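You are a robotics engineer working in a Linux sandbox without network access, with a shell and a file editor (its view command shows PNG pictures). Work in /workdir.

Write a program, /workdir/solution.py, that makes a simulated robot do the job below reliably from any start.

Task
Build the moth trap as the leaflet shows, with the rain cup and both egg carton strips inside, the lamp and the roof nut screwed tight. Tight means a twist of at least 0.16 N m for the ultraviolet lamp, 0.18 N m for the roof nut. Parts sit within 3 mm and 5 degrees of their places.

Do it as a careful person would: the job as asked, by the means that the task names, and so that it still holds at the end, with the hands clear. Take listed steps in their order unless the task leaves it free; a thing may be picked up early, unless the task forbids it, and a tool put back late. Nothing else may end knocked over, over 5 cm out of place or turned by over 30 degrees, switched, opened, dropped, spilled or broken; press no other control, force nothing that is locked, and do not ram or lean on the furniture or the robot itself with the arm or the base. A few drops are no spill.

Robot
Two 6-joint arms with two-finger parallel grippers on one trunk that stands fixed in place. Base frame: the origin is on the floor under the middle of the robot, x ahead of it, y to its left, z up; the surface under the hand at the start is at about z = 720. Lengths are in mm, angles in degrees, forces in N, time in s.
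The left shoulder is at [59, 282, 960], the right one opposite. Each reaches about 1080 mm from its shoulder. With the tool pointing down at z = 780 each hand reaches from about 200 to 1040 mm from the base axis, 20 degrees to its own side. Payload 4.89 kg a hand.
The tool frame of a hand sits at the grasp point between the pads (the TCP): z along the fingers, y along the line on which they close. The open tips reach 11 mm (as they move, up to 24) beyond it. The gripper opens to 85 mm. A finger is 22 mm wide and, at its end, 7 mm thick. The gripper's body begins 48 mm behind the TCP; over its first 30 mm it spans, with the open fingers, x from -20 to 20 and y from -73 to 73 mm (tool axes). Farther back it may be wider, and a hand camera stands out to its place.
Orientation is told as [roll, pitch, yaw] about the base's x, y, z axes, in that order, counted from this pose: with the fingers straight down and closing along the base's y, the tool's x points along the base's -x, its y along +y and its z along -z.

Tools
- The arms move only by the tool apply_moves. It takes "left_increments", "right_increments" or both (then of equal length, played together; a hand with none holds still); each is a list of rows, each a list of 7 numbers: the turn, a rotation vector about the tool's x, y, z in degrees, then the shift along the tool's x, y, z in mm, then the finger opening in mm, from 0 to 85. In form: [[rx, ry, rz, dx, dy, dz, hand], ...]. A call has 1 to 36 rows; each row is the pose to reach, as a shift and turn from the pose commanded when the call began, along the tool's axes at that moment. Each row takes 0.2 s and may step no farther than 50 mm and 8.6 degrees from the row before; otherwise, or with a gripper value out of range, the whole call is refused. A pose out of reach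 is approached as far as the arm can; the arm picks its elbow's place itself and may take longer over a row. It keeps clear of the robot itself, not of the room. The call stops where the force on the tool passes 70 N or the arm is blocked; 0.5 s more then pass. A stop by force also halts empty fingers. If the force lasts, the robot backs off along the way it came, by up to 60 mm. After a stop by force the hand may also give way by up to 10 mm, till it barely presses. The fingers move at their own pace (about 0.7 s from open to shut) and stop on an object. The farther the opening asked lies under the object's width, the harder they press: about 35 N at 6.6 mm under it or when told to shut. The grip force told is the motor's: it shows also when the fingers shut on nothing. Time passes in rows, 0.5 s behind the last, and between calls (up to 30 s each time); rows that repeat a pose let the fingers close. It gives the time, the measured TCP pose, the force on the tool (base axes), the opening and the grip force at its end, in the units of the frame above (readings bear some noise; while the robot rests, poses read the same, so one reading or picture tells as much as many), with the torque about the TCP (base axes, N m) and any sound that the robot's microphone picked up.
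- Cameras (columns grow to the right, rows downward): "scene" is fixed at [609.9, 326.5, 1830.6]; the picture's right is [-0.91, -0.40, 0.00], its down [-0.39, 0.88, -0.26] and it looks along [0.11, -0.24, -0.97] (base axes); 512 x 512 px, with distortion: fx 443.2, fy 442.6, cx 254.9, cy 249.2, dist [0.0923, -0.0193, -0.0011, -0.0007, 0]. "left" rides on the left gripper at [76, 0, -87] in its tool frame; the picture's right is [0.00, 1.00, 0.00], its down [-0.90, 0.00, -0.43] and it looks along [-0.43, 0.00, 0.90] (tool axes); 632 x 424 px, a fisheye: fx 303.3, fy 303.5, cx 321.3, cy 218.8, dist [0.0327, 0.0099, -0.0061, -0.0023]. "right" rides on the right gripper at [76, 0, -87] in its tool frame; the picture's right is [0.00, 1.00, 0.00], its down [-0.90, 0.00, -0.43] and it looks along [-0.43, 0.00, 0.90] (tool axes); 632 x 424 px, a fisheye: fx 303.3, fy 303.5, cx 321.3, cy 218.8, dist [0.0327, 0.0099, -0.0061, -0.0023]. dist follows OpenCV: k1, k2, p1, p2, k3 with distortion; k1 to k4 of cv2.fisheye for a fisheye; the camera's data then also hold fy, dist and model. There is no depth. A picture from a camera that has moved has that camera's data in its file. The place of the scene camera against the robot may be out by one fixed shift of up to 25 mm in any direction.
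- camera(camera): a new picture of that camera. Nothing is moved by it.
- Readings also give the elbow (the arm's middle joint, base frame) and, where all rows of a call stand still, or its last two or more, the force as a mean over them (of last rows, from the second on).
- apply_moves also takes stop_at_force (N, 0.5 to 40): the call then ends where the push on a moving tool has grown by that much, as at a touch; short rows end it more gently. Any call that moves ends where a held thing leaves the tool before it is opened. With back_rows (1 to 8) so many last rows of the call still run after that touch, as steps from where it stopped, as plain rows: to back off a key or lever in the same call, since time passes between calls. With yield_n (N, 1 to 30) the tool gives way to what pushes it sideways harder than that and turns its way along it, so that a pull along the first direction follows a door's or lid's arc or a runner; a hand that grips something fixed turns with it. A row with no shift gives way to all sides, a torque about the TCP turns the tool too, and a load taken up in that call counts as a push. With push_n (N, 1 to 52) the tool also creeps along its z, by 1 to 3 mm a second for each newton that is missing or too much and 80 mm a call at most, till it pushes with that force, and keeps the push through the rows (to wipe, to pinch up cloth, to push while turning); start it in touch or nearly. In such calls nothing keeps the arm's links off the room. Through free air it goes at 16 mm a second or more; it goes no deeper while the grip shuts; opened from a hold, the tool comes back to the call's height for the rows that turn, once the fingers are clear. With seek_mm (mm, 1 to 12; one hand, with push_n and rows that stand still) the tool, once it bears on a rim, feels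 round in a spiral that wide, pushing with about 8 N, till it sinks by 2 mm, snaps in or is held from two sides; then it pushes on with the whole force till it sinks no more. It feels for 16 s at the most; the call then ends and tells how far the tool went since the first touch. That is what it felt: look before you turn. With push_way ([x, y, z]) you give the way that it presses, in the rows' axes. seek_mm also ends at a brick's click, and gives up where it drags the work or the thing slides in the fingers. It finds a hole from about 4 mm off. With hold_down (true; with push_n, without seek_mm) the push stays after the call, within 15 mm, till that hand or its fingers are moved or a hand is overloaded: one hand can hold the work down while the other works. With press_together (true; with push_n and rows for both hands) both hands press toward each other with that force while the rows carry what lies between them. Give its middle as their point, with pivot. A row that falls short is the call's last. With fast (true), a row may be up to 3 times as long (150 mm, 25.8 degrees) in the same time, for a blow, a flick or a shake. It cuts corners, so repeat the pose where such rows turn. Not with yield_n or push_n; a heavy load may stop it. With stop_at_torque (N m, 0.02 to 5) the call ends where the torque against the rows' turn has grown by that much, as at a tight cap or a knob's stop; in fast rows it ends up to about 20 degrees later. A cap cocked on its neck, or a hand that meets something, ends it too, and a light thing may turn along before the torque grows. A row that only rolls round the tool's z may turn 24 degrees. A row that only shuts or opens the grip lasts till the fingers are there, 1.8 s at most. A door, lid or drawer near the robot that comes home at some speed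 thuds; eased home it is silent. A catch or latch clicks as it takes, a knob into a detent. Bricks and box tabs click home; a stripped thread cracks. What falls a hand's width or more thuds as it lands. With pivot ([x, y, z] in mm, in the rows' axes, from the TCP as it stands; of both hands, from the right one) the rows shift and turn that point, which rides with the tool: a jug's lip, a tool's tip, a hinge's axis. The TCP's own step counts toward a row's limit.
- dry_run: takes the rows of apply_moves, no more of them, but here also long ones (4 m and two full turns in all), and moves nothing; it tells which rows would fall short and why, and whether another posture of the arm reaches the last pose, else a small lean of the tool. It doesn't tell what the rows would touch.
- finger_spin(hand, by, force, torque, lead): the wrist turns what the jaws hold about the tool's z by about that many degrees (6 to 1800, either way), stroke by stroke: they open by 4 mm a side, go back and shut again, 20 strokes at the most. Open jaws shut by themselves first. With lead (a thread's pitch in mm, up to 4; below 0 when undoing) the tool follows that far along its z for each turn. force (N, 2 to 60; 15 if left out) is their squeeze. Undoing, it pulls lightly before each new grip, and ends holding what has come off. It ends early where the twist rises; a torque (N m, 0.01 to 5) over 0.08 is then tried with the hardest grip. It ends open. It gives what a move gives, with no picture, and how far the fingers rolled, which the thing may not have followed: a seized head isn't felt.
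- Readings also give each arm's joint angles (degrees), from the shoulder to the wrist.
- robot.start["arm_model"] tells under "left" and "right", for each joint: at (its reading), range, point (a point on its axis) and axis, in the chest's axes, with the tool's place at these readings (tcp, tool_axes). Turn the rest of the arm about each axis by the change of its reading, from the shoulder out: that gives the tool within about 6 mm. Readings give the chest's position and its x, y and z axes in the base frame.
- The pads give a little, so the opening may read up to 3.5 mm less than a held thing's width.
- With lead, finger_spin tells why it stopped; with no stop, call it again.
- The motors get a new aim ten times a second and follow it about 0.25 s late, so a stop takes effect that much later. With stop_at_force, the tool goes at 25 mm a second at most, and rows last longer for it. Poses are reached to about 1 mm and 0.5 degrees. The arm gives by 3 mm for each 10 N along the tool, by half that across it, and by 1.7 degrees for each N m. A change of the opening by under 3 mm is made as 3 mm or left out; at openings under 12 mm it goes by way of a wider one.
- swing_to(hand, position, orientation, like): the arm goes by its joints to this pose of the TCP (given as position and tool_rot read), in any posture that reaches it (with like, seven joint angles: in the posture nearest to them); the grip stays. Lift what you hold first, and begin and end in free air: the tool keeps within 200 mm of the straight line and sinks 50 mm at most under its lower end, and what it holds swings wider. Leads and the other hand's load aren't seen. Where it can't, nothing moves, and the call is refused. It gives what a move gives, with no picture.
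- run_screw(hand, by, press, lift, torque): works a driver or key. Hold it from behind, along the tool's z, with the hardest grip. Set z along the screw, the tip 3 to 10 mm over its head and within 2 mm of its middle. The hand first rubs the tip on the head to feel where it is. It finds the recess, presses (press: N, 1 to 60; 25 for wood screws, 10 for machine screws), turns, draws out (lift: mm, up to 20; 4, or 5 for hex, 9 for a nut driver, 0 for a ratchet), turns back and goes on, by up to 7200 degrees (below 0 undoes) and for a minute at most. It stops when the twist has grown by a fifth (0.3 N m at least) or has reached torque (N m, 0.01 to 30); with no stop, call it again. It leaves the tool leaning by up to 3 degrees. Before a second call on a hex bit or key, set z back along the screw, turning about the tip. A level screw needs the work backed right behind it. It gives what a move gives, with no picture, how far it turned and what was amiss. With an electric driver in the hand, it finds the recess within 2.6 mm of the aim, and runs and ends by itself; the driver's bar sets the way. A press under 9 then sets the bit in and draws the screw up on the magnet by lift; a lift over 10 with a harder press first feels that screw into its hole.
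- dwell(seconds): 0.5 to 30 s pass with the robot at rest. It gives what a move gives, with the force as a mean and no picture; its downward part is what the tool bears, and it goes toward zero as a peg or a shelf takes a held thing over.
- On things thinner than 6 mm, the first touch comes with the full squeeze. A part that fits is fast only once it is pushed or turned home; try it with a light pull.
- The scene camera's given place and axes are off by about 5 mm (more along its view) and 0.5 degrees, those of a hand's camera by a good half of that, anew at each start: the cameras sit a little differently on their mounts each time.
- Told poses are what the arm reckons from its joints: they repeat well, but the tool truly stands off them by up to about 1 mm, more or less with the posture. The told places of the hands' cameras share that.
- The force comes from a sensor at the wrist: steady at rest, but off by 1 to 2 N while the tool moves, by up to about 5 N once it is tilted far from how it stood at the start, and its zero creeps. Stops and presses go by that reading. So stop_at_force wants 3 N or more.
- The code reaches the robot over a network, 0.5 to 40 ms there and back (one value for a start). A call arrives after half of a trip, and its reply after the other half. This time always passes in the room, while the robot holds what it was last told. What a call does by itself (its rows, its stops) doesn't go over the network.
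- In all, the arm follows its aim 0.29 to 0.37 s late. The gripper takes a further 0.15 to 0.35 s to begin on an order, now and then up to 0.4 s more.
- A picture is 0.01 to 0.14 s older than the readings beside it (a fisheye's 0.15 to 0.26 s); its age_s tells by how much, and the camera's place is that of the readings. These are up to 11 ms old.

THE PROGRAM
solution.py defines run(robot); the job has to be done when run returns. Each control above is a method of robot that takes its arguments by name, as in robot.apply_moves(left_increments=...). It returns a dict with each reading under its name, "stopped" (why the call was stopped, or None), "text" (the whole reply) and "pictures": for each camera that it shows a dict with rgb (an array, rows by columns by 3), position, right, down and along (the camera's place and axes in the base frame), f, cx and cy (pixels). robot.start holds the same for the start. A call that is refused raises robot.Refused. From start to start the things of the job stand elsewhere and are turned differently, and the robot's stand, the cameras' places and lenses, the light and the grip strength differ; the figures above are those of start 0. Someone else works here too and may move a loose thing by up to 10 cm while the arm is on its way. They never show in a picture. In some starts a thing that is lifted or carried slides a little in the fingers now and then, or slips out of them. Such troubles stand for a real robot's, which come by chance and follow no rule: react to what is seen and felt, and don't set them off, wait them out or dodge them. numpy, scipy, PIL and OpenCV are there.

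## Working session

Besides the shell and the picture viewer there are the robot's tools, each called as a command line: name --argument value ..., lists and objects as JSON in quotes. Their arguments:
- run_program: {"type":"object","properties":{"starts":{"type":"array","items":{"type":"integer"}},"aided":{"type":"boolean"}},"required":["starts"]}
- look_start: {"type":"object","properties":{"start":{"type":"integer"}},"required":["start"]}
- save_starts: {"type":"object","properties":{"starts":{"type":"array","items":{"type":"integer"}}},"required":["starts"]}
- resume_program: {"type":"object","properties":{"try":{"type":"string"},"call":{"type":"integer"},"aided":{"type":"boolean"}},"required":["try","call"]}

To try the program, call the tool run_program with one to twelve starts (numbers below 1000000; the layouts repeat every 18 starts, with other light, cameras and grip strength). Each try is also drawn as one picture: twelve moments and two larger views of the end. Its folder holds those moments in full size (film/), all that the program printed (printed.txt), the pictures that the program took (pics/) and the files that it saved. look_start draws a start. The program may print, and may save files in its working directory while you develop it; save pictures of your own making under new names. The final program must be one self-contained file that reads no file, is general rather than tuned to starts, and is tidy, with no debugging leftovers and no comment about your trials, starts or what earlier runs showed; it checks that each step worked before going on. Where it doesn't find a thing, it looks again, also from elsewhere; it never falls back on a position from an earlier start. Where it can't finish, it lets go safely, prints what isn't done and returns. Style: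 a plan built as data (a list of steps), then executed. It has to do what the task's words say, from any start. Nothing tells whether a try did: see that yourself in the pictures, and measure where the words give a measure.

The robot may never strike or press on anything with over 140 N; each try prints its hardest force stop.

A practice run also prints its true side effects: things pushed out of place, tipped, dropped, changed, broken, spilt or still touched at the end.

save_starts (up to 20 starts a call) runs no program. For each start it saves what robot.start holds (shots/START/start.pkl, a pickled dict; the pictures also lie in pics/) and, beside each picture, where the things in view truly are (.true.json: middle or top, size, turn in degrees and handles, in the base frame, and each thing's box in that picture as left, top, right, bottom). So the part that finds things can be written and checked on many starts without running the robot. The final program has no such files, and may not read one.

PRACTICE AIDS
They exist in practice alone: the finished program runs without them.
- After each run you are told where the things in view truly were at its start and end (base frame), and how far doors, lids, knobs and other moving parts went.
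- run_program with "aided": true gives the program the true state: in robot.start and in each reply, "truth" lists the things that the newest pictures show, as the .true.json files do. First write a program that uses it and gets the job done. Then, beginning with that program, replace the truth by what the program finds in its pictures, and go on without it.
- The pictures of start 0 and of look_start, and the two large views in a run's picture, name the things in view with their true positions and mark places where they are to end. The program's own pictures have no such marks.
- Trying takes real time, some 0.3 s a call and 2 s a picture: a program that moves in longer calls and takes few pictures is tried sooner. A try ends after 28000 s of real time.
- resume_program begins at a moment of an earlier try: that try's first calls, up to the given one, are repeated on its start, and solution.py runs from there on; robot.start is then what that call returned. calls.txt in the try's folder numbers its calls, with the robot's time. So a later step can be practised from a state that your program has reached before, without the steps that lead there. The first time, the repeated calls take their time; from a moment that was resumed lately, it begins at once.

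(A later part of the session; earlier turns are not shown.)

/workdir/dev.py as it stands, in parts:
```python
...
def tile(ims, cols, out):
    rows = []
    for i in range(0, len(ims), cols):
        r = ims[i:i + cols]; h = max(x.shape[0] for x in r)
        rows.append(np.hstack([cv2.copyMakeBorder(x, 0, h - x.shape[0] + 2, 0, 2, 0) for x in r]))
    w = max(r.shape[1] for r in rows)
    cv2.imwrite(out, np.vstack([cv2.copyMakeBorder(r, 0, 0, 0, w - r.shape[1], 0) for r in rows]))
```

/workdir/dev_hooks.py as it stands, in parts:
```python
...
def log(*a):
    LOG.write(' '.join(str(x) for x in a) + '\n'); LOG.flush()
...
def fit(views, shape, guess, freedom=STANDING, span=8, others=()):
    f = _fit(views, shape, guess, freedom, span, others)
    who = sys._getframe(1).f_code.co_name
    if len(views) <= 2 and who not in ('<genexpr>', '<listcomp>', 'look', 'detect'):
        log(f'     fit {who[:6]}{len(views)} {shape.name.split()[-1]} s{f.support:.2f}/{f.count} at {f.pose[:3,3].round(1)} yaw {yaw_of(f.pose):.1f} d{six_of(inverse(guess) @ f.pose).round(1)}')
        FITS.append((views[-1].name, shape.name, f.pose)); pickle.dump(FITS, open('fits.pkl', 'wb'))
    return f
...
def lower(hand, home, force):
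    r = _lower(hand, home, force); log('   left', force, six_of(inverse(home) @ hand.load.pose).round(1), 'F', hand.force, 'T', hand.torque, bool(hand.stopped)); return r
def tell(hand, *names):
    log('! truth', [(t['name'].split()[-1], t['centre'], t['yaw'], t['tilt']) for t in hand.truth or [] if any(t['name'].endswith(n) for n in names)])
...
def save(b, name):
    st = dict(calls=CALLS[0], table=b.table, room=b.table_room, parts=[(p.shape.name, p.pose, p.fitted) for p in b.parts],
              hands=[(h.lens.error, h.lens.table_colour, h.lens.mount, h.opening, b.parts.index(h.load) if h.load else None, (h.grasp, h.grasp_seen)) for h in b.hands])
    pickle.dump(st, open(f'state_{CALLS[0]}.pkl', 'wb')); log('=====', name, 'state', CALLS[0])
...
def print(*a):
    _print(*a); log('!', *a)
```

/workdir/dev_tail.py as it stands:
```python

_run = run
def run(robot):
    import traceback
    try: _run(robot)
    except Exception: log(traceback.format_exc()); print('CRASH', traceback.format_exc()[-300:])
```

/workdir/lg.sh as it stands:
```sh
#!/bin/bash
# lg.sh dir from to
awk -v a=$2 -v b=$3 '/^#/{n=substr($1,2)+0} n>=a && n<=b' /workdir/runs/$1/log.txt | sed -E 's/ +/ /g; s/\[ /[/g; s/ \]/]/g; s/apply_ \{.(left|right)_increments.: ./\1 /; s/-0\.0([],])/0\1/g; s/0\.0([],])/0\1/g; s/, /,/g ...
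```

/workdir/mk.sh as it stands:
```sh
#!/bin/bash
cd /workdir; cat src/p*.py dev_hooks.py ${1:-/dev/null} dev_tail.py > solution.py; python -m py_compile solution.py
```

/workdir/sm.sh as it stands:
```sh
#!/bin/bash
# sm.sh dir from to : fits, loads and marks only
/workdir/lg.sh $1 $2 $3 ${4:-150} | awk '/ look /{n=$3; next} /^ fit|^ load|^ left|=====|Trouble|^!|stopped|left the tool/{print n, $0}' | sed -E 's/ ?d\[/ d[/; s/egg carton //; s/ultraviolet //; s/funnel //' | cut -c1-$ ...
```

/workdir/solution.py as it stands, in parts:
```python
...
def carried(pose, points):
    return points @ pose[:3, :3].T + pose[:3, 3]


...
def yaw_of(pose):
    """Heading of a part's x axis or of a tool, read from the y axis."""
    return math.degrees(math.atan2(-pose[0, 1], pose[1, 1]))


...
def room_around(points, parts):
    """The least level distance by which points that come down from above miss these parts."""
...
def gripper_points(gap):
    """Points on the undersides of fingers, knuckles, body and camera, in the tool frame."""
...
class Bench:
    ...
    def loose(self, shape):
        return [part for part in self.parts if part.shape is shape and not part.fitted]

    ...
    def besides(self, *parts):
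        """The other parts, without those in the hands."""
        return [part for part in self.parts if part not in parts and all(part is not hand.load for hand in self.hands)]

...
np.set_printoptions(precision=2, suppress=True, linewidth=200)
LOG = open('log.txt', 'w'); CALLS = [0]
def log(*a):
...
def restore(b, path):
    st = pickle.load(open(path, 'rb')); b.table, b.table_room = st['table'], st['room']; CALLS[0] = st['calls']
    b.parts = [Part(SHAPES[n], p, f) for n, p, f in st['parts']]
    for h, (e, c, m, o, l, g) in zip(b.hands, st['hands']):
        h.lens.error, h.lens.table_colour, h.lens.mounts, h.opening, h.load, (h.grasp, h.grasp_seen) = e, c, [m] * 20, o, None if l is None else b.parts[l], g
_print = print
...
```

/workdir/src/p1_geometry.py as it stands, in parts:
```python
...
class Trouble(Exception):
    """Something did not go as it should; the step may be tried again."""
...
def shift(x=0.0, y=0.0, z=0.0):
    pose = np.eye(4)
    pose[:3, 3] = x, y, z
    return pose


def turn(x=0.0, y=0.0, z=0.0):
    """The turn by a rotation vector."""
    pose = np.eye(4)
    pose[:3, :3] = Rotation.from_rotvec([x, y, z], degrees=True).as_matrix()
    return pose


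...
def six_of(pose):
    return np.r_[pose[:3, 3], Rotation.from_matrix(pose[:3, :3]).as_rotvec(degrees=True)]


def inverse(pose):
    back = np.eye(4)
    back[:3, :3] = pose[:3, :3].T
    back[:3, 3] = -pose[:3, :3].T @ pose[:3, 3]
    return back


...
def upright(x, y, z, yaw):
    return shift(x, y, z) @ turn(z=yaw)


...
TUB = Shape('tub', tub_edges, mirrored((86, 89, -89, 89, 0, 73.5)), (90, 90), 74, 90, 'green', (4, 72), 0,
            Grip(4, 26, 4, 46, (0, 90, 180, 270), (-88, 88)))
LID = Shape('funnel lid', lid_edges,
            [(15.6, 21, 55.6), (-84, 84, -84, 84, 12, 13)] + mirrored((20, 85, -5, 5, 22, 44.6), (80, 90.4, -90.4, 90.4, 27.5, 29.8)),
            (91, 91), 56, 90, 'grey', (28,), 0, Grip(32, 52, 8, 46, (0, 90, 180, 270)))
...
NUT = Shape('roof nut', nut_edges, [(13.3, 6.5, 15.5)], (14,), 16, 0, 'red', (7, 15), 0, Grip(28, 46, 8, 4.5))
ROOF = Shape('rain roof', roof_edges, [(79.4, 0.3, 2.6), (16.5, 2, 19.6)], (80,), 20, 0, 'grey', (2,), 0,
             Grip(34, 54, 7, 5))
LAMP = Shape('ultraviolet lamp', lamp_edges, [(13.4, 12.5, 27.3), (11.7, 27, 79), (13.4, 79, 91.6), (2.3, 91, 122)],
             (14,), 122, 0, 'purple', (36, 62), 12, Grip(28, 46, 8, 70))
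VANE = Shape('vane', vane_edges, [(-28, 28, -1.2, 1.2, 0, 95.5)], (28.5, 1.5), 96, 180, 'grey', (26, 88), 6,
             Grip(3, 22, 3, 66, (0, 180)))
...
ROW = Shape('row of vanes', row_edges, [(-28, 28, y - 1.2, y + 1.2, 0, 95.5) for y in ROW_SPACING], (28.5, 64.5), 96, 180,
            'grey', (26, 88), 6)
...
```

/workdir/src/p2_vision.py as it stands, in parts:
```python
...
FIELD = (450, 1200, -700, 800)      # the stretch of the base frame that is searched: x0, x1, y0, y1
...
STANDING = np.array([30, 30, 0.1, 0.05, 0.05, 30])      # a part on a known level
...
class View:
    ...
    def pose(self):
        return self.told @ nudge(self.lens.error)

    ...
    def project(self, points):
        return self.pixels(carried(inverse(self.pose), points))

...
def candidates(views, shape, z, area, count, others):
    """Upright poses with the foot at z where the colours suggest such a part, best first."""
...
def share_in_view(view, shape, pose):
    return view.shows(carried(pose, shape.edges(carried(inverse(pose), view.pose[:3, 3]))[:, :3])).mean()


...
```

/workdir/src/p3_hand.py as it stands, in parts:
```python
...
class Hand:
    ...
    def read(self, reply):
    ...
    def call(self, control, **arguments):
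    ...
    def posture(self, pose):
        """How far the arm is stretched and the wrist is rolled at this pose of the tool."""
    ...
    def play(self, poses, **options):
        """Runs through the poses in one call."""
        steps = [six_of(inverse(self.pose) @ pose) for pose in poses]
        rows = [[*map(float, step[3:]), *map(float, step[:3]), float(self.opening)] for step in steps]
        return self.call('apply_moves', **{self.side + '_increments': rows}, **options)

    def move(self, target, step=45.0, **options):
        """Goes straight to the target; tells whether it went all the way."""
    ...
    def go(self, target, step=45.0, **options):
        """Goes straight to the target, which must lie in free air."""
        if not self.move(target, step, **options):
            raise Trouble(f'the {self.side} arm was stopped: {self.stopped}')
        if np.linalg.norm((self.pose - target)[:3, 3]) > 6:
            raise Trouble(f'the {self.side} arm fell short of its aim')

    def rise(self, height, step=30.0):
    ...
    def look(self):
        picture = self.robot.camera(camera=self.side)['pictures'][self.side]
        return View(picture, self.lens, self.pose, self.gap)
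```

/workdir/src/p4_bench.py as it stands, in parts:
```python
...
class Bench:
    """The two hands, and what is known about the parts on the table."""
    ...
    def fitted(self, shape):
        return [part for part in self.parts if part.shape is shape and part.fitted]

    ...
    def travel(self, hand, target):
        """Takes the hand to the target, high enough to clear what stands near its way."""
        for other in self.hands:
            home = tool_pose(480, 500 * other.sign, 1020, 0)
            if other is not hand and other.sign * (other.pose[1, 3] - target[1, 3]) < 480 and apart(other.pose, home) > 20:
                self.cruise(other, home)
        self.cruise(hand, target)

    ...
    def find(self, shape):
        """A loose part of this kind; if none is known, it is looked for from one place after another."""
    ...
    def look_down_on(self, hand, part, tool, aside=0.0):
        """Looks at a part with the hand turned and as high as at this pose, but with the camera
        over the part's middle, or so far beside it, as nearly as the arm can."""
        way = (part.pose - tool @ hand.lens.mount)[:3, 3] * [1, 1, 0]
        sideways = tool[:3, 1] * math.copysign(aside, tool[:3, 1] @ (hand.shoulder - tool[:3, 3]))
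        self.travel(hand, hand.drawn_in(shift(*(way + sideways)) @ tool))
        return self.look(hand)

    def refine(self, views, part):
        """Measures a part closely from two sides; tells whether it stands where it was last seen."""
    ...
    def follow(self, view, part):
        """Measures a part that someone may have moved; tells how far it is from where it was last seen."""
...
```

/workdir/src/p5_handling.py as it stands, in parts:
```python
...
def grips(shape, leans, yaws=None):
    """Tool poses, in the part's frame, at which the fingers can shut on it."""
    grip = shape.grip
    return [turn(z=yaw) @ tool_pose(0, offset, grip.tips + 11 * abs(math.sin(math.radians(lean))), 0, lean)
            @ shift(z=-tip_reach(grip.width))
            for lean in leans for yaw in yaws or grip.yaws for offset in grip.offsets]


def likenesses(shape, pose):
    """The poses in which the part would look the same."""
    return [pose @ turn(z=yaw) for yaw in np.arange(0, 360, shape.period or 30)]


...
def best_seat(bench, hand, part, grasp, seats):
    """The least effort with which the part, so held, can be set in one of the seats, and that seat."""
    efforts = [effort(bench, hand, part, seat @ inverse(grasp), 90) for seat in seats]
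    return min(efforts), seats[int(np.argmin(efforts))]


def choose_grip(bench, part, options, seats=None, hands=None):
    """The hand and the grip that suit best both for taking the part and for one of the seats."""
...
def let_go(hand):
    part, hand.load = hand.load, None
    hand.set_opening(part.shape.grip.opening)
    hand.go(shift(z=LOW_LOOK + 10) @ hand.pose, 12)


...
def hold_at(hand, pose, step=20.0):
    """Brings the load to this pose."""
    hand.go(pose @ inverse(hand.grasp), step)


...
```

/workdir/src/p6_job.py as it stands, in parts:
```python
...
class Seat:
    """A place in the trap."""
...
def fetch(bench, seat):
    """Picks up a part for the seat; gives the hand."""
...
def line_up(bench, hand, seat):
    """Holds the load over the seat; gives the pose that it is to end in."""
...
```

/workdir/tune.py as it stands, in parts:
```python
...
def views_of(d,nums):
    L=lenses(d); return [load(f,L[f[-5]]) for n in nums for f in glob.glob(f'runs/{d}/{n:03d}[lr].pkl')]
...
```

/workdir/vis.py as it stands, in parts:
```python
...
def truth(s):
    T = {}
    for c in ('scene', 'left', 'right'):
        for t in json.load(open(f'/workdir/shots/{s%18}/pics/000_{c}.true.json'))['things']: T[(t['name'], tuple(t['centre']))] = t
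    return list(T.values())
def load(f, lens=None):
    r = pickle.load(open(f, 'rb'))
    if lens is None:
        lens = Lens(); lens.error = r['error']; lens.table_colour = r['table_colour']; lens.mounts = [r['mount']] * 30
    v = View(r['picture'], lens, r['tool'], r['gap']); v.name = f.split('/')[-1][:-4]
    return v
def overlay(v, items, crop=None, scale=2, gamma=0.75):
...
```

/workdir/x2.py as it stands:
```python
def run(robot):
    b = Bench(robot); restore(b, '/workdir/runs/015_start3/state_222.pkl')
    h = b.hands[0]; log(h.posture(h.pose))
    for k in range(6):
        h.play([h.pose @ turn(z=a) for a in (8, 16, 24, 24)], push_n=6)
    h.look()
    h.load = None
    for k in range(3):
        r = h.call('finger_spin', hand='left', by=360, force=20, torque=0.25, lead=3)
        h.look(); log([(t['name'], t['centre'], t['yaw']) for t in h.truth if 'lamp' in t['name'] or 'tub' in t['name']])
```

View /workdir/v/m.png

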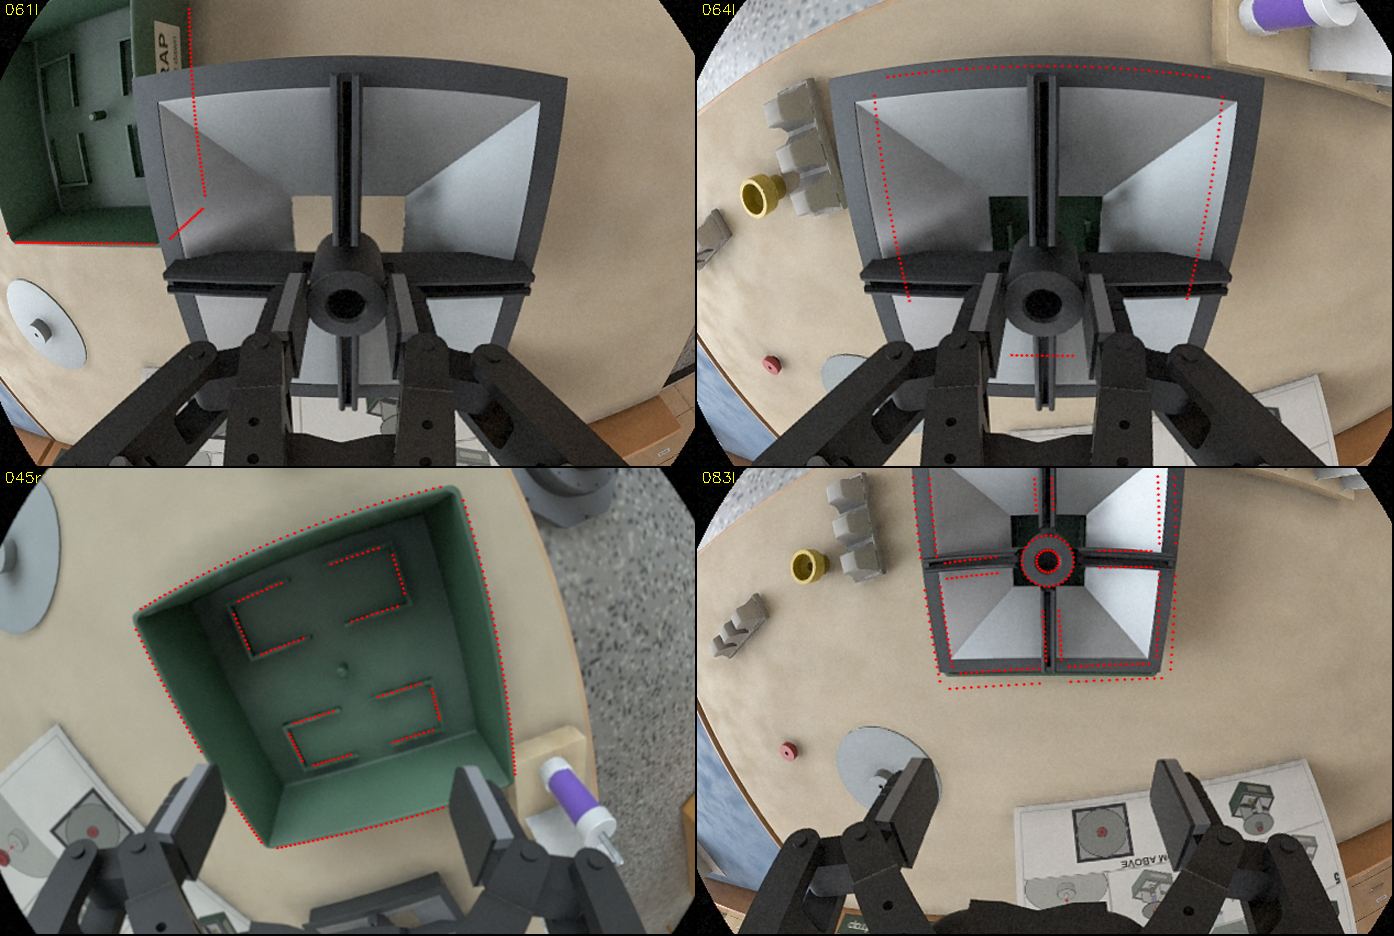

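```bash
cd /workdir && python - <<'E'
s=open('src/p3_hand.py').read()
s=s.replace("""        if not self.move(target, step, **options):
            raise Trouble(f'the {self.side} arm was stopped: {self.stopped}')
        if np.linalg.norm((self.pose - target)[:3, 3]) > 6:
            raise Trouble(f'the {self.side} arm fell short of its aim')
""","""        for _ in range(2):
            if not self.move(target, step, **options):
                raise Trouble(f'the {self.side} arm was stopped: {self.stopped}')
            if np.linalg.norm((self.pose - target)[:3, 3]) < 4:
                return
        raise Trouble(f'the {self.side} arm fell short of its aim')
""")
open('src/p3_hand.py','w').write(s)
E
cat > x1.py <<'E'

def trace(hand, home, start, top=30):
    out = []; first = hand.pose
    for k in range(40):
        hand.play([hand.pose @ shift(z=1.5)] * 2)
        out.append((round(float(hand.load.pose[2, 3] - home[2, 3]), 1), round(float(hand.force[2]))))
        if hand.force[2] > top or hand.stopped: break
    log('! trace', str(out).replace(', ', ':').replace('):(', ' '))

def ready(b, seat):
    base = b.fitted(seat.base)[0]
    if seat.aside:
        part = b.find(seat.shape)
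        options = grips(seat.shape, (0, -8, 8, -16, 16))
        h, grip = choose_grip(b, part, options, likenesses(seat.shape, base.pose @ seat.pose))
        place = inverse(base.pose) @ best_seat(b, h, part, inverse(grip), likenesses(seat.shape, base.pose @ seat.pose))[1]
        h.opening = 85
        high = b.look_down_on(h, base, shift(z=seat.view_from + 50) @ base.pose @ place @ grip)
        b.follow(high, base)
        b.travel(h, shift(z=seat.view_from) @ base.pose @ place @ grip)
        b.refine([high, h.look()], base); tell(h, 'tub', 'lamp')
        h = fetch(b, seat)
        place = inverse(base.pose) @ best_seat(b, h, part, h.grasp, likenesses(seat.shape, base.pose @ seat.pose))[1]
        b.travel(h, shift(z=seat.view_from) @ base.pose @ place @ inverse(h.grasp)); b.look(h)
        return h, base.pose @ place
    h = next((h for h in b.hands if h.load), None) or fetch(b, seat)
    return h, line_up(b, h, seat)

def plain(b, seat):
    h, home = ready(b, seat); part = h.load
    hold_at(h, shift(z=seat.entry + 6) @ home); hold_at(h, shift(z=seat.entry + 4) @ home); log('!', seat.shape.name, six_of(inverse(home) @ part.pose)); save(b, 'over')
    trace(h, home, seat.entry + 3, seat.press); let_go(h); part.pose, part.fitted = home, True; h.look(); tell(h, seat.shape.name, 'tub'); save(b, seat.shape.name)

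def screwed(b, seat):
    h, home = ready(b, seat); part = h.load
    hold_at(h, shift(z=seat.entry + 3) @ home); lower(h, home, 6); h.look(); tell(h, seat.shape.name, 'lid', 'tub'); save(b, 'down')
    log(h.posture(h.pose))
    for k in range(4):
        h.play([h.pose @ turn(z=a) for a in (8, 16, 24, 24)], push_n=6)
    h.look(); tell(h, seat.shape.name, 'tub')
    h.load = None
    for k in range(6):
        r = h.call('finger_spin', hand=h.side, by=360, force=20, torque=0.25, lead=3 if seat.shape is LAMP else 1.5)
        h.look(); tell(h, seat.shape.name, 'tub')
    h.load = part; let_go(h); part.pose, part.fitted = home, True; save(b, 'in')

def make_plan():
    return [('survey', Bench.survey), ('tub', draw_tub_near), ('s', save, 'tub'),
            ('lid', plain, Seat(LID, TUB, shift(z=47), 18, 45, 210, 30)),
            ('lamp', screwed, Seat(LAMP, LID, shift(z=44), 12, 45)),
            *[('vane', plain, Seat(VANE, LID, turn(z=a) @ shift(50.5, 0, 32), 13, 45, 0, 25)) for a in (0, 90, 180, 270)],
            ('roof', plain, Seat(ROOF, LAMP, shift(z=92), 30, 45, 110, 15)),
            ('nut', screwed, Seat(NUT, ROOF, shift(z=20), 10, 35))]
E
./mk.sh x1.py
```

```text
(no output)
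```

run_program --starts '[8]' --aided true

```text
start 8: the program ran to its end; ended at 356 s after 155 calls; force stops 0; side effects: none; picture: runs/020_start8/film.png
truly, at the start (base frame, mm): moth trap tub middle [759.0, 114.0, 757.0], turned -11.0 degrees; egg carton strip middle [661.0, -71.0, 740.0], turned -2.0 degrees; egg carton strip middle [706.0, -293.0, 740.0], turned 104.0 degrees; rain cup middle [680.0, -133.0, 737.0], turned 72.0 degrees; funnel lid middle [859.0, 449.0, 748.0], turned 179.0 degrees; vane middle [658.0, 446.0, 774.0], turned -99.0 degrees; vane middle [651.0, 405.0, 774.0], turned -99.0 degrees; vane middle [644.0, 363.0, 774.0], turned -99.0 degrees; vane middle [637.0, 322.0, 774.0], turned -99.0 degrees; rain roof middle [960.0, -156.0, 730.0], turned -3.0 degrees; ultraviolet lamp middle [629.0, 271.0, 793.0], turned -99.0 degrees; roof nut middle [892.0, -301.0, 728.0], turned -93.0 degrees; vane rack middle [643.0, 357.0, 732.0], turned -99.0 degrees
truly, at the end (base frame, mm): moth trap tub middle [746.0, 111.0, 757.0], turned -14.0 degrees; egg carton strip middle [661.0, -71.0, 740.0], turned -2.0 degrees; egg carton strip middle [706.0, -293.0, 740.0], turned 104.0 degrees; rain cup middle [680.0, -133.0, 737.0], turned 72.0 degrees; funnel lid middle [746.0, 112.0, 796.0], turned 166.0 degrees; vane middle [658.0, 446.0, 774.0], turned -99.0 degrees; vane middle [651.0, 405.0, 774.0], turned -99.0 degrees; vane middle [644.0, 363.0, 774.0], turned -99.0 degrees; vane middle [637.0, 322.0, 774.0], turned -99.0 degrees; rain roof middle [960.0, -156.0, 730.0], turned -3.0 degrees; ultraviolet lamp middle [746.0, 112.0, 873.0], turned -114.0 degrees; roof nut middle [892.0, -301.0, 728.0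], turned -93.0 degrees; vane rack middle [643.0, 357.0, 732.0], turned -99.0 degrees
vane: the vane cannot be gripped
vane: the vane cannot be gripped
vane: the vane cannot be gripped
vane: the vane cannot be gripped
```

```bash
cd /workdir && d=$(ls runs|tail -1); echo $d; ./sm.sh $d 46 900 400 | grep -v '#' | grep -v -E 'refine1|shut_o'; ./lg.sh $d 0 900 420 | grep -E 'finger |push_n' | sed -E 's/^(#[0-9]+).*-> /\1 /'
```

```text
020_start8
050l  fit follow1 tub s0.94/123 at [746. 110.9 719.5] yaw 169.4 d[-0.1 -1. -0.1 -0. -0. -0.]
053l  fit refine2 tub s0.97/281 at [746. 110.8 719.5] yaw 169.3 d[0. 0.1 -0.1 -0. 0. -0.]
053l ! truth [('tub',[746.0,110,757.0],-11.0,0),('lamp',[629.0,271.0,793.0],-99.0,0)]
056l  fit follow1 lid s0.90/265 at [858.8 448.5 719.6] yaw -1.5 d[-0. 0.9 0.1 -0. 0. 0.2]
062l  fit follow1 lid s0.27/78 at [856.1 449.4 719.6] yaw -3.4 d[-2.7 0.8 0. 0. 0. -1.9]
064l  fit follow1 lid s0.93/278 at [881.3 541.1 719.7] yaw -1.4 d[-0.1 -0.5 0.2 0. -0. -0.]
067l  fit refine2 lid s0.93/539 at [881. 541.2 720.3] yaw -1.5 d[-0.4 0.1 0.7 0. -0. -0.]
076l ! lid [-0.61 0.18 22.12 0.28 0.22 0.08]
076l ===== over state 78
076l ! trace [(20.9:-1 20.9:2 19.8:3 18.0:3 16.7:4 16.7:6 16.6:8 14.9:9 14.2:9 12.4:8 10.9:9 9.5:8 8.3:8 7.0:9 4.9:10 3.9:10 2.4:10 1.2:11 0.9:14 0.8:16 0.8:18 0.9:21 0.9:24 0.7:27 0.7:29 0.5:33)]
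108l ! truth [('tub',[746.0,111.0,757.0],-11.0,0),('lid',[747.0,111.0,796.0],169.0,0)]
108l ===== lid state 108
111l  fit follow1 lamp s0.96/48 at [629.4 269.9 731.6] yaw 0.3 d[1.6 -0.8 -0. -0. 0. 0.]
114l  fit refine2 lamp s0.85/152 at [629.3 270.3 731.6] yaw 0.1 d[-0.1 0.4 -0. -0. 0. -0.2]
122l  fit follow1 lid s0.83/245 at [747.5 111.1 766.7] yaw -10.7 d[1.5 0.6 0.2 -0. -0. -0.]
125l  fit refine2 lid s0.87/471 at [747.1 111.2 768.3] yaw -10.7 d[-0.4 -0.1 1.7 -0. -0. -0.1]
125l  left 6 [0.7 0.3 8.5 0. 0. 0.] F [-0.7 -0.2 -0.8] T [0.05 -0.12 -0.01] True
128l ! truth [('tub',[746.0,111.0,757.0],-11.0,0),('lid',[747.0,111.0,796.0],169.0,0),('lamp',[747.0,111.0,882.0],-110,0)]
128l ===== down state 128
133l ! truth [('tub',[746.0,111.0,757.0],-11.0,0),('lamp',[747.0,111.0,881.0],154.0,0)]
135l ! truth [('tub',[746.0,111.0,757.0],-11.0,0),('lamp',[747.0,111.0,878.0],154.0,0)]
137l ! truth [('tub',[746.0,111.0,757.0],-11.0,0),('lamp',[747.0,111.0,875.0],154.0,0)]
139l ! truth [('tub',[747.0,112.0,757.0],-11.0,0),('lamp',[747.0,112.0,873.0],-108.0,0)]
141l ! truth [('tub',[747.0,111.0,757.0],-12.0,0),('lamp',[746.0,112.0,873.0],-110,0)]
143l ! truth [('tub',[746.0,111.0,757.0],-13.0,0),('lamp',[746.0,112.0,873.0],-112.0,0)]
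145l ! truth [('tub',[746.0,111.0,757.0],-14.0,0),('lamp',[746.0,112.0,873.0],-114.0,0)]
145l ===== in state 147
155r ! vane: the vane cannot be gripped
155r ! vane: the vane cannot be gripped
155r ! vane: the vane cannot be gripped
155r ! vane: the vane cannot be gripped
#129 p[747.7 111. 914.1] rot[0. 0.1 -34.7] F[-1.2 -0.1 5.7] T[0.09 0.06 0.02] gap27.1 gf17.7 
#130 p[747.6 110.9 913.9] rot[0. 0.1 -58.7] F[-1.7 -0.7 5.5] T[0.15 -0.02 0.02] gap27.1 gf17.7 
#131 p[747.3 110.6 913.8] rot[-0.1 -0.1 -82.8] F[-1.3 -0.1 4.2] T[0.04 -0.05 0.03] gap27.1 gf17.9 
#132 p[747.1 110.6 913.6] rot[-0.1 -0.1 -106.7] F[-1.7 -0.4 5.7] T[0.13 -0.05 0.02] gap27.1 gf17.9 
#134 p[747.4 111.1 911.6] rot[-0.6 -0.1 -106.5] F[-0.4 0.2 -0.8] T[-0.02 -0.05 -0.01] gap41.2 gf0.0 fingers rolled: 360.0; strokes: 3
#136 p[747.7 111.1 909.1] rot[-0.9 -0.3 -106.5] F[0.1 -0.7 -0.4] T[0.1 0.01 -0.02] gap41.2 gf0.1 fingers rolled: 360.0; strokes: 3
#138 p[747.4 111.5 907.2] rot[0. 1. -6.] F[-0.5 -0.4 -0.2] T[0.06 -0.08 0.] gap41.2 gf0.0 fingers rolled: 258.0; strokes: 4; stopped: the twist at the wrist rose to the torque asked for
#140 p[747.4 111.4 907.1] rot[0. 1. -7.8] F[-0.5 -0.2 -1.] T[0.05 -0.07 -0.01] gap41.2 gf0.0 fingers rolled: 0.0; strokes: 2; stopped: the twist at the wrist rose to the torque asked for
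#142 p[747.4 111.3 907.1] rot[0. 0.9 -10.4] F[-0.4 0.2 -0.9] T[-0.01 -0.06 -0.01] gap41.2 gf0.0 fingers rolled: 0.0; strokes: 2; stopped: the twist at the wrist rose to the torque asked for
#144 p[747.4 111.3 907.1] rot[0. 0.9 -12.7] F[-0.5 0.2 0.] T[-0.02 -0.08 -0.01] gap41.2 gf0.0 fingers rolled: 0.0; strokes: 2; stopped: the twist at the wrist rose to the torque asked for
```

```bash
cd /workdir && ./lg.sh 020_start8 145 160 200; cat > z9.py <<'E'
import pickle,sys
src=open('solution.py').read().replace("open('log.txt', 'w')","open('/dev/null','w')")
exec(src)
class R: start=pickle.load(open('shots/8/start.pkl','rb'))
b=Bench(R()); restore(b,'runs/020_start8/state_147.pkl')
for p in b.parts: _print(p.shape.name,p.pose[:3,3],round(yaw_of(p.pose)),p.fitted)
for v in b.loose(VANE):
  for g in grips(VANE,(0,)):
    h=b.hands[0]; t=v.pose@g
    _print(t[:3,3],h.posture(shift(z=110)@t),[(o.shape.name,round(room_around(carried(t,gripper_points(22)),[o]),1)) for o in b.besides(v) if room_around(carried(t,gripper_points(22)),[o])<30])
E
python z9.py
```

```text
#145 look 145l
! truth [('tub',[746.0,111.0,757.0],-14.0,0),('lamp',[746.0,112.0,873.0],-114.0,0)]
#146 t342 left 2r [0,0,0,0,0,0,46.0]'} -> p[747.4 111.3 907.1] rot[0. 0.9 -12.7] F[-0.5 0.3 0.2] T[-0.02 -0.08 -0.01] gap46.5 gf0.0 
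#147 t343 left 5r [0,0,0,0.7,0,-42.0,46.0]'} -> p[747.5 111.2 949.] rot[0. 0.9 -12.7] F[-1.2 0. -1.2] T[0.01 -0.17 -0.02] gap46.5 gf0.0 
===== in state 147
#148 t344 left 2r [0,0,0,0.5,0,-31.0,46.0]'} -> p[747.6 111.4 979.9] rot[0. 0.9 -12.7] F[-0.4 -1.5 -1.3] T[0.23 -0.07 -0.02] gap46.5 gf0.0 
#149 t346 left 4r [0.5,-8.9,7.3,-110.9,64.6,-1.8,46.0]'} -> p[869.5 150.1 979.9] rot[0. -7.8 -20.] F[-1.1 0.4 -0.3] T[-0.05 -0.17 -0.02] gap46.5 gf0.2 
#150 look 150l
#151 t348 left 2r [0,0,0,-5.4,0,-39.7,46.0]'} -> p[869.4 150.2 1019.8] rot[0. -7.9 -20.] F[-0.4 0. -0.2] T[0.02 -0.06 -0.01] gap46.5 gf0.0 
#152 t352 left 13r [-1.4,7.8,-20,480.9,195.5,-66.9,46.0]'} -> p[480.1 499.5 1018.9] rot[-0.2 -0.3 -0.2] F[0. -0.6 -1.] T[0.1 0. -0.01] gap46.5 gf0.1 
#153 t355 right 13r [-1.4,-7.9,-20,-389.4,350.4,0,85.0]'} -> p[869.1 -149.2 1021.1] rot[-0.2 -8.1 20.2] F[-0.2 -0.1 0.7] T[0.03 -0.06 0.02] gap85.1 gf0.1 
#154 t356 right 2r [-0.2,0.1,0.2,5.2,-0.9,40.8,85.0]'} -> p[870.3 -150.2 981.1] rot[0.2 -7.8 20.1] F[-0.1 0.1 1.2] T[0. 0.01 0.02] gap85.1 gf0.1 
#155 look 155r
! vane: the vane cannot be gripped
! vane: the vane cannot be gripped
! vane: the vane cannot be gripped
! vane: the vane cannot be gripped
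tub [747.11 111.16 721.26] 169 True
funnel lid [747.11 111.16 768.26] -11 True
rain roof [ 959.24 -157.61  719.59] 2 False
rain cup [ 679.73 -134.08  719.59] 0 False
roof nut [ 892.49 -302.26  719.59] 0 False
ultraviolet lamp [747.11 111.16 812.26] -11 True
egg carton strip [660.45 -72.21 719.59] -2 False
egg carton strip [ 706.21 -293.64  719.59] 104 False
```

```bash
cd /workdir && cat t1.py vis.py tune.py; ./sm.sh 020_start8 0 45 200 | grep -v '#' | head -30; ls runs/020_start8
```

```text
from vis import *
import sys
for s in map(int, sys.argv[1:]):
    t0 = time.time(); V = {}
    for a in 'lr':
        lens = Lens(); V[a] = [load(f, lens) for f in sorted(glob.glob(f'runs/007_start{s}/*{a}.pkl'))] if s<18 else [oldview(f'runs/006_start{s}/{a.upper()}{k}.pkl', lens) for k in range(3)]
        learn_table_colour(V[a]); find_pads(V[a])
    views = V['l'] + V['r']; parts = []; T = truth(s); print(s,end=' ')
    for sh, n in ((TUB, 1), (LID, 1), (ROOF, 1), (CUP, 1), (NUT, 1), (LAMP, 1), (ROW, 1), (STRIP, 2)):
        fs = detect(views, sh, 720 + sh.stands, count=n, others=parts)
        if len(fs) < n: print('   MISSING', sh.name, n - len(fs),end='')
        for f in fs:
            parts.append(Part(sh, f.pose))
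            T2=T+[dict(name=ROW.name,centre=np.mean([t['centre'] for t in T if t['name']=='vane'],0))]
            t = min((t for t in T2 if sh.name in t['name'] and 'rack' not in t['name']), key=lambda t: np.hypot(*(f.pose[:2, 3] - t['centre'][:2])))
            print(f' | {sh.name[-4:]} {np.hypot(*(f.pose[:2,3]-t["centre"][:2])):.1f} s{f.support:.2f}/{f.count}', end='')
    print(' t', round(time.time() - t0, 1))
exec(open('/workdir/src/p1_geometry.py').read()); exec(open('/workdir/src/p2_vision.py').read())
import pickle, json, glob, time
np.set_printoptions(precision=2, suppress=True, linewidth=200)
def oldview(f, lens):
    r = pickle.load(open(f, 'rb')); tp, tR, side, w = r['tool']; T = np.eye(4); T[:3, :3] = tR; T[:3, 3] = tp
    return View(r['pictures'][side], lens, T, w)
def truth(s):
    T = {}
    for c in ('scene', 'left', 'right'):
        for t in json.load(open(f'/workdir/shots/{s%18}/pics/000_{c}.true.json'))['things']: T[(t['name'], tuple(t['centre']))] = t
    return list(T.values())
def load(f, lens=None):
    r = pickle.load(open(f, 'rb'))
    if lens is None:
        lens = Lens(); lens.error = r['error']; lens.table_colour = r['table_colour']; lens.mounts = [r['mount']] * 30
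    v = View(r['picture'], lens, r['tool'], r['gap']); v.name = f.split('/')[-1][:-4]
    return v
def overlay(v, items, crop=None, scale=2, gamma=0.75):
    im = cv2.resize((255 * (v.rgb[:, :, ::-1] / 255) ** gamma).astype(np.uint8), None, fx=scale, fy=scale, interpolation=cv2.INTER_CUBIC)
    for sh, pose in items:
        eye = v.pose[:3, 3]; e = sh.edges(carried(inverse(pose), eye)); p = carried(pose, e[:, :3])
        p = p[v.shows(p) & ~hidden(eye, p, pose, sh.solids)]
        for u in v.project(p): cv2.circle(im, tuple(int(round(((c + .5) * scale - .5) * 16)) for c in u), 12, (0, 0, 255), -1, cv2.LINE_AA, 4)
    if crop: im = im[int(crop[1] * scale):int(crop[3] * scale), int(crop[0] * scale):int(crop[2] * scale)].copy()
    cv2.putText(im, v.name, (4, 14), 0, 0.5, (0, 255, 255), 1)
    return im
from vis import *
from dev import tile
import os
SH={s.name:s for s in list(globals().values()) if isinstance(s,Shape)}
def first_state(d):
    return pickle.load(open(sorted(glob.glob(f'runs/{d}/state_*.pkl'),key=lambda f:int(f.split('_')[-1][:-4]))[0],'rb'))
def lenses(d):
    st=first_state(d); out={}
    for s,(e,c,m,*_) in zip('lr',st['hands']):
        l=Lens(); l.error,l.table_colour,l.mounts=e,c,[m]*30; out[s]=l
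        if int(d[:3])<=13:
            V=[load(g,l) for g in sorted(glob.glob(f'runs/{d}/*{s}.pkl')) if int(g[-8:-5])<=st['calls']]
            find_pads(V); calibrate(V,[Part(SH[n],p) for n,p,_ in st['parts'] if SH[n] in (TUB,LID,ROOF,CUP,NUT,LAMP)],720)
    return out
import functools; lenses=functools.cache(lenses)
def views_of(d,nums):
    L=lenses(d); return [load(f,L[f[-5]]) for n in nums for f in glob.glob(f'runs/{d}/{n:03d}[lr].pkl')]
def tune(edges_of, p, solids, groups, prior=2.0, widths=(4,3,2.5,2,2,2)):
    """groups: [views, pose, freedom, others]"""
    names=list(p); n=len(names); p0=np.array([p[k] for k in names],float); x=np.zeros(n+6*len(groups))
    pri=np.r_[np.full(n,prior),np.concatenate([g[2] for g in groups])]
    for w in widths:
        M,S=[],[]; tot=0
        for gi,(views,pose0,fr,others) in enumerate(groups):
            own=slice(n+6*gi,n+6*gi+6); pose=pose0@nudge(x[own])
            for v in views:
                eye=v.pose[:3,3]; le=carried(inverse(pose),eye); q=dict(zip(names,p0+x[:n]))
                e=edges_of(le,**q); pts=carried(pose,e[:,:3]); seen=v.shows(pts)&~hidden(eye,pts,pose,solids)
                for o in others: seen&=~hidden(eye,pts,o.pose,o.shape.solids)
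                if seen.sum()<8: continue
                f,nr,s=v.edges_near(e[seen],pose,w); ok=s>0.006; idx=np.flatnonzero(seen)[ok]; tot+=seen.sum()
                m=Match(v,e[idx,:3],f[ok],nr[ok],0); B=np.zeros((len(idx),len(x)))
                miss,B[:,own]=m.slopes(lambda d: inverse(v.pose)@pose0@nudge(x[own]+d))
                for k,name in enumerate(names):
                    e2=edges_of(le,**{**q,name:q[name]+1e-4})
                    if len(e2)==len(e): B[:,k]=(Match(v,e2[idx,:3],m.found,m.normals,0).misses(inverse(v.pose)@pose)-miss)/1e-4
                M.append(miss); S.append(B)
        M=np.concatenate(M); S=np.vstack(S); st=robust_step(M,S,w/2,pri,x); x+=st; info=S.T@S+np.diag(pri**-2.)
    sd=np.sqrt(np.diag(np.linalg.inv(info)))
    print('support',(np.abs(M+S@st)<1).sum()/tot, (np.abs(M+S@st)<.5).sum()/tot,' '.join(f'{k}={a:.2f}±{s:.2f}' for k,a,s in zip(names,p0+x[:n],sd)))
    return dict(zip(names,p0+x[:n])),[g[1]@nudge(x[n+6*i:n+6*i+6]) for i,g in enumerate(groups)]
def drawn(v,edges_of,p,solids,pose,pad=12,size=520,gamma=1.0):
    sh=Shape('x',lambda e:edges_of(e,**p),solids); uv=v.project(carried(pose,sh.edges(carried(inverse(pose),v.pose[:3,3]))[:,:3]))
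    a=np.maximum(uv.min(0)-pad,0); b=np.minimum(uv.max(0)+pad,[632,424]); return overlay(v,[(sh,pose)],(*a,*b),size/max(b-a),gamma)
028l  fit follow1 tub s0.99/126 at [758.9 114.5 719.5] yaw 79.2 d[-0. -1.3 -0. 0. -0. 0.7]
031l  fit refine1 tub s0.90/151 at [758.2 114. 719.5] yaw 79.4 d[-0.7 0.6 -0.1 -0. -0. 0.2]
031l  fit refine2 tub s0.88/257 at [758.4 114.4 719.6] yaw 79.3 d[-0.3 0.5 0. -0. -0. 0.1]
035l  fit shut_o1 tub s0.90/76 at [758.4 114.1 719.8] yaw 79.2 d[-0. -0. 0.2 0. -0. 0.]
043r  fit follow1 tub s0.88/140 at [745.7 110.8 719.4] yaw 79.4 d[0.7 -0. -0.2 0. -0. 0.1]
045r  fit follow1 tub s1.00/166 at [745.7 109.9 719.5] yaw 79.4 d[-0.9 -0.2 -0.1 0. -0. -0.]
045r  fit draw_t2 fences s0.15/34 at [745.9 109.9 719.6] yaw 79.6 d[0. -0.2 -0. 0. -0. 0.2]
045r  fit draw_t2 fences s0.65/150 at [746.2 109.9 719.6] yaw 169.3 d[-0.5 -0.1 0. -0. 0. -0.1]
045r ===== tub state 45
003l.pkl
006l.pkl
008l.pkl
012l.pkl
016r.pkl
019r.pkl
021r.pkl
023r.pkl
028l.pkl
031l.pkl
035l.pkl
043r.pkl
045r.pkl
050l.pkl
053l.pkl
056l.pkl
059l.pkl
062l.pkl
064l.pkl
067l.pkl
071l.pkl
076l.pkl
108l.pkl
111l.pkl
114l.pkl
118l.pkl
122l.pkl
125l.pkl
128l.pkl
133l.pkl
135l.pkl
137l.pkl
139l.pkl
141l.pkl
143l.pkl
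145l.pkl
150l.pkl
155r.pkl
calls.txt
film
film.png
fits.pkl
log.txt
pics
printed.txt
solution.py
state_108.pkl
state_128.pkl
state_147.pkl
state_45.pkl
state_78.pkl
```

```bash
cd /workdir && ls runs | tr '\n' ' '; cat > z9.py <<'E'
from tune import *
for s in range(18):
    T=truth(s); r=[t for t in T if t['name']=='vane rack'][0]; R=upright(*r['centre'],r['yaw'] if 'yaw' in r else r['turn'])
    print(s,r['centre'],r['yaw'],r['size'],sorted((t['name'][-4:],*carried(inverse(R),np.array([t['centre']]))[0][:2].round().astype(int).tolist()) for t in T if t['name'] in('vane','ultraviolet lamp')))
d='020_start8'; V=views_of(d,range(24)); T=truth(8); c=np.mean([t['centre'] for t in T if t['name']=='vane'],0)
P=upright(c[0],c[1],726,-99+90)
ims=[]
for v in V:
    f=fit([v],ROW,P,STANDING,5); print(v.name,f.support,f.count,f.pose[:3,3],share_in_view(v,ROW,P))
    if f.expected>100:
        uv=v.project(carried(P,np.array([[x,y,z] for x in(-40,40) for y in(-140,140) for z in(0,110)]))); a=np.maximum(uv.min(0),0); b=np.minimum(uv.max(0),[632,424])
        ims.append(overlay(v,[(ROW,P)],(*a,*b),560/max(b-a)))
tile(ims,3,'v/m.png')
print([p[:3,3] for p in candidates(V,ROW,726,FIELD,6,[])])
E
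python z9.py
```

```text
002_start10 003_start10 004_start8 005_start10 006_start18 006_start19 006_start20 006_start21 006_start22 006_start23 006_start24 006_start25 006_start26 007_start0 007_start1 007_start14 007_start15 007_start2 007_start3 007_start4 007_start5 007_start6 007_start7 008_start2 009_start2 010_start3 010_start7 011_start3 011_start7 012_start7 013_start3 014_start3 015_start3 016_start3 017_start8 018_start8 019_start8 020_start8 0 [712.0, 424.0, 732.0] -97.0 [220.0, 72.0, 24.0] [('lamp', 88, 1), ('vane', -91, -1), ('vane', -48, 0), ('vane', -6, 0), ('vane', 35, 0)]
1 [671.0, 202.0, 732.0] -94.0 [220.0, 72.0, 24.0] [('lamp', 88, 0), ('vane', -89, 0), ('vane', -47, 0), ('vane', -6, 1), ('vane', 36, 1)]
2 [669.0, 279.0, 732.0] -80.0 [220.0, 72.0, 24.0] [('lamp', 87, 0), ('vane', -90, 1), ('vane', -49, 0), ('vane', -6, 0), ('vane', 36, 1)]
3 [699.0, 279.0, 732.0] -87.0 [220.0, 72.0, 24.0] [('lamp', 88, 0), ('vane', -90, 0), ('vane', -48, 0), ('vane', -6, -1), ('vane', 36, 0)]
4 [637.0, 236.0, 732.0] -111.0 [220.0, 72.0, 24.0] [('lamp', 88, 0), ('vane', -91, -1), ('vane', -48, 0), ('vane', -6, 0), ('vane', 35, 0)]
5 [643.0, 469.0, 732.0] -94.0 [220.0, 72.0, 24.0] [('lamp', 88, -1), ('vane', -89, 1), ('vane', -47, 1), ('vane', -6, 0), ('vane', 36, 0)]
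6 [659.0, 267.0, 732.0] -104.0 [220.0, 72.0, 24.0] [('lamp', 88, -1), ('vane', -91, 0), ('vane', -49, 0), ('vane', -6, 0), ('vane', 36, 0)]
7 [736.0, 365.0, 732.0] -84.0 [220.0, 72.0, 24.0] [('lamp', 88, 1), ('vane', -91, -1), ('vane', -48, -1), ('vane', -6, 0), ('vane', 35, 0)]
8 [643.0, 357.0, 732.0] -99.0 [220.0, 72.0, 24.0] [('lamp', 87, 0), ('vane', -90, 1), ('vane', -49, 0), ('vane', -6, 0), ('vane', 36, 0)]
9 [687.0, 378.0, 732.0] -82.0 [220.0, 72.0, 24.0] [('lamp', 88, 0), ('vane', -90, 1), ('vane', -48, 1), ('vane', -6, 0), ('vane', 35, 0)]
10 [672.0, 334.0, 732.0] -108.0 [220.0, 72.0, 24.0] [('lamp', 88, 1), ('vane', -90, 0), ('vane', -48, 0), ('vane', -6, 0), ('vane', 36, 0)]
11 [674.0, 383.0, 732.0] -90.0 [220.0, 72.0, 24.0] [('lamp', 88, 0), ('vane', -90, -1), ('vane', -48, -1), ('vane', -6, 0), ('vane', 36, 0)]
12 [694.0, 361.0, 732.0] -106.0 [220.0, 72.0, 24.0] [('lamp', 88, 0), ('vane', -90, 0), ('vane', -48, 1), ('vane', -6, 0), ('vane', 36, 0)]
13 [613.0, 256.0, 732.0] -72.0 [220.0, 72.0, 24.0] [('lamp', 87, 0), ('vane', -90, 0), ('vane', -48, 0), ('vane', -6, 0), ('vane', 36, 0)]
14 [741.0, 430.0, 732.0] -107.0 [220.0, 72.0, 24.0] [('lamp', 88, 0), ('vane', -90, 1), ('vane', -48, 1), ('vane', -6, 0), ('vane', 36, -1)]
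15 [679.0, 463.0, 732.0] -87.0 [220.0, 72.0, 24.0] [('lamp', 88, 0), ('vane', -90, 0), ('vane', -48, 0), ('vane', -6, 0), ('vane', 36, 0)]
16 [665.0, 266.0, 732.0] -89.0 [220.0, 72.0, 24.0] [('lamp', 88, 0), ('vane', -90, 0), ('vane', -48, 0), ('vane', -6, 0), ('vane', 36, 0)]
17 [729.0, 354.0, 732.0] -64.0 [220.0, 72.0, 24.0] [('lamp', 87, 1), ('vane', -90, 0), ('vane', -48, 0), ('vane', -7, 0), ('vane', 36, 0)]
003l 0.91796875 235 [647.94 383.92 726.02] 1.0
006l 0.909952606635071 192 [647.64 384.3  726.01] 0.828125
008l 0.85546875 219 [647.32 384.51 726.01] 1.0
012l 0.965 193 [647.79 384.6  726.02] 0.98828125
016r 0.0 0 [647.5 384.  726. ] 0.0
019r 0.0 0 [647.5 384.  726. ] 0.0
021r 0.0 0 [647.5 384.  726. ] 0.0
023r 0.88 66 [644.19 381.51 726.  ] 0.3515625
[array([796.25, 428.75, 726.  ]), array([886.25, 423.75, 726.  ]), array([ 903.75, -183.75,  726.  ]), array([841.25, 386.25, 726.  ]), array([843.75, 466.25, 726.  ]), array([ 896.25, -131.25,  726.  ])]
```

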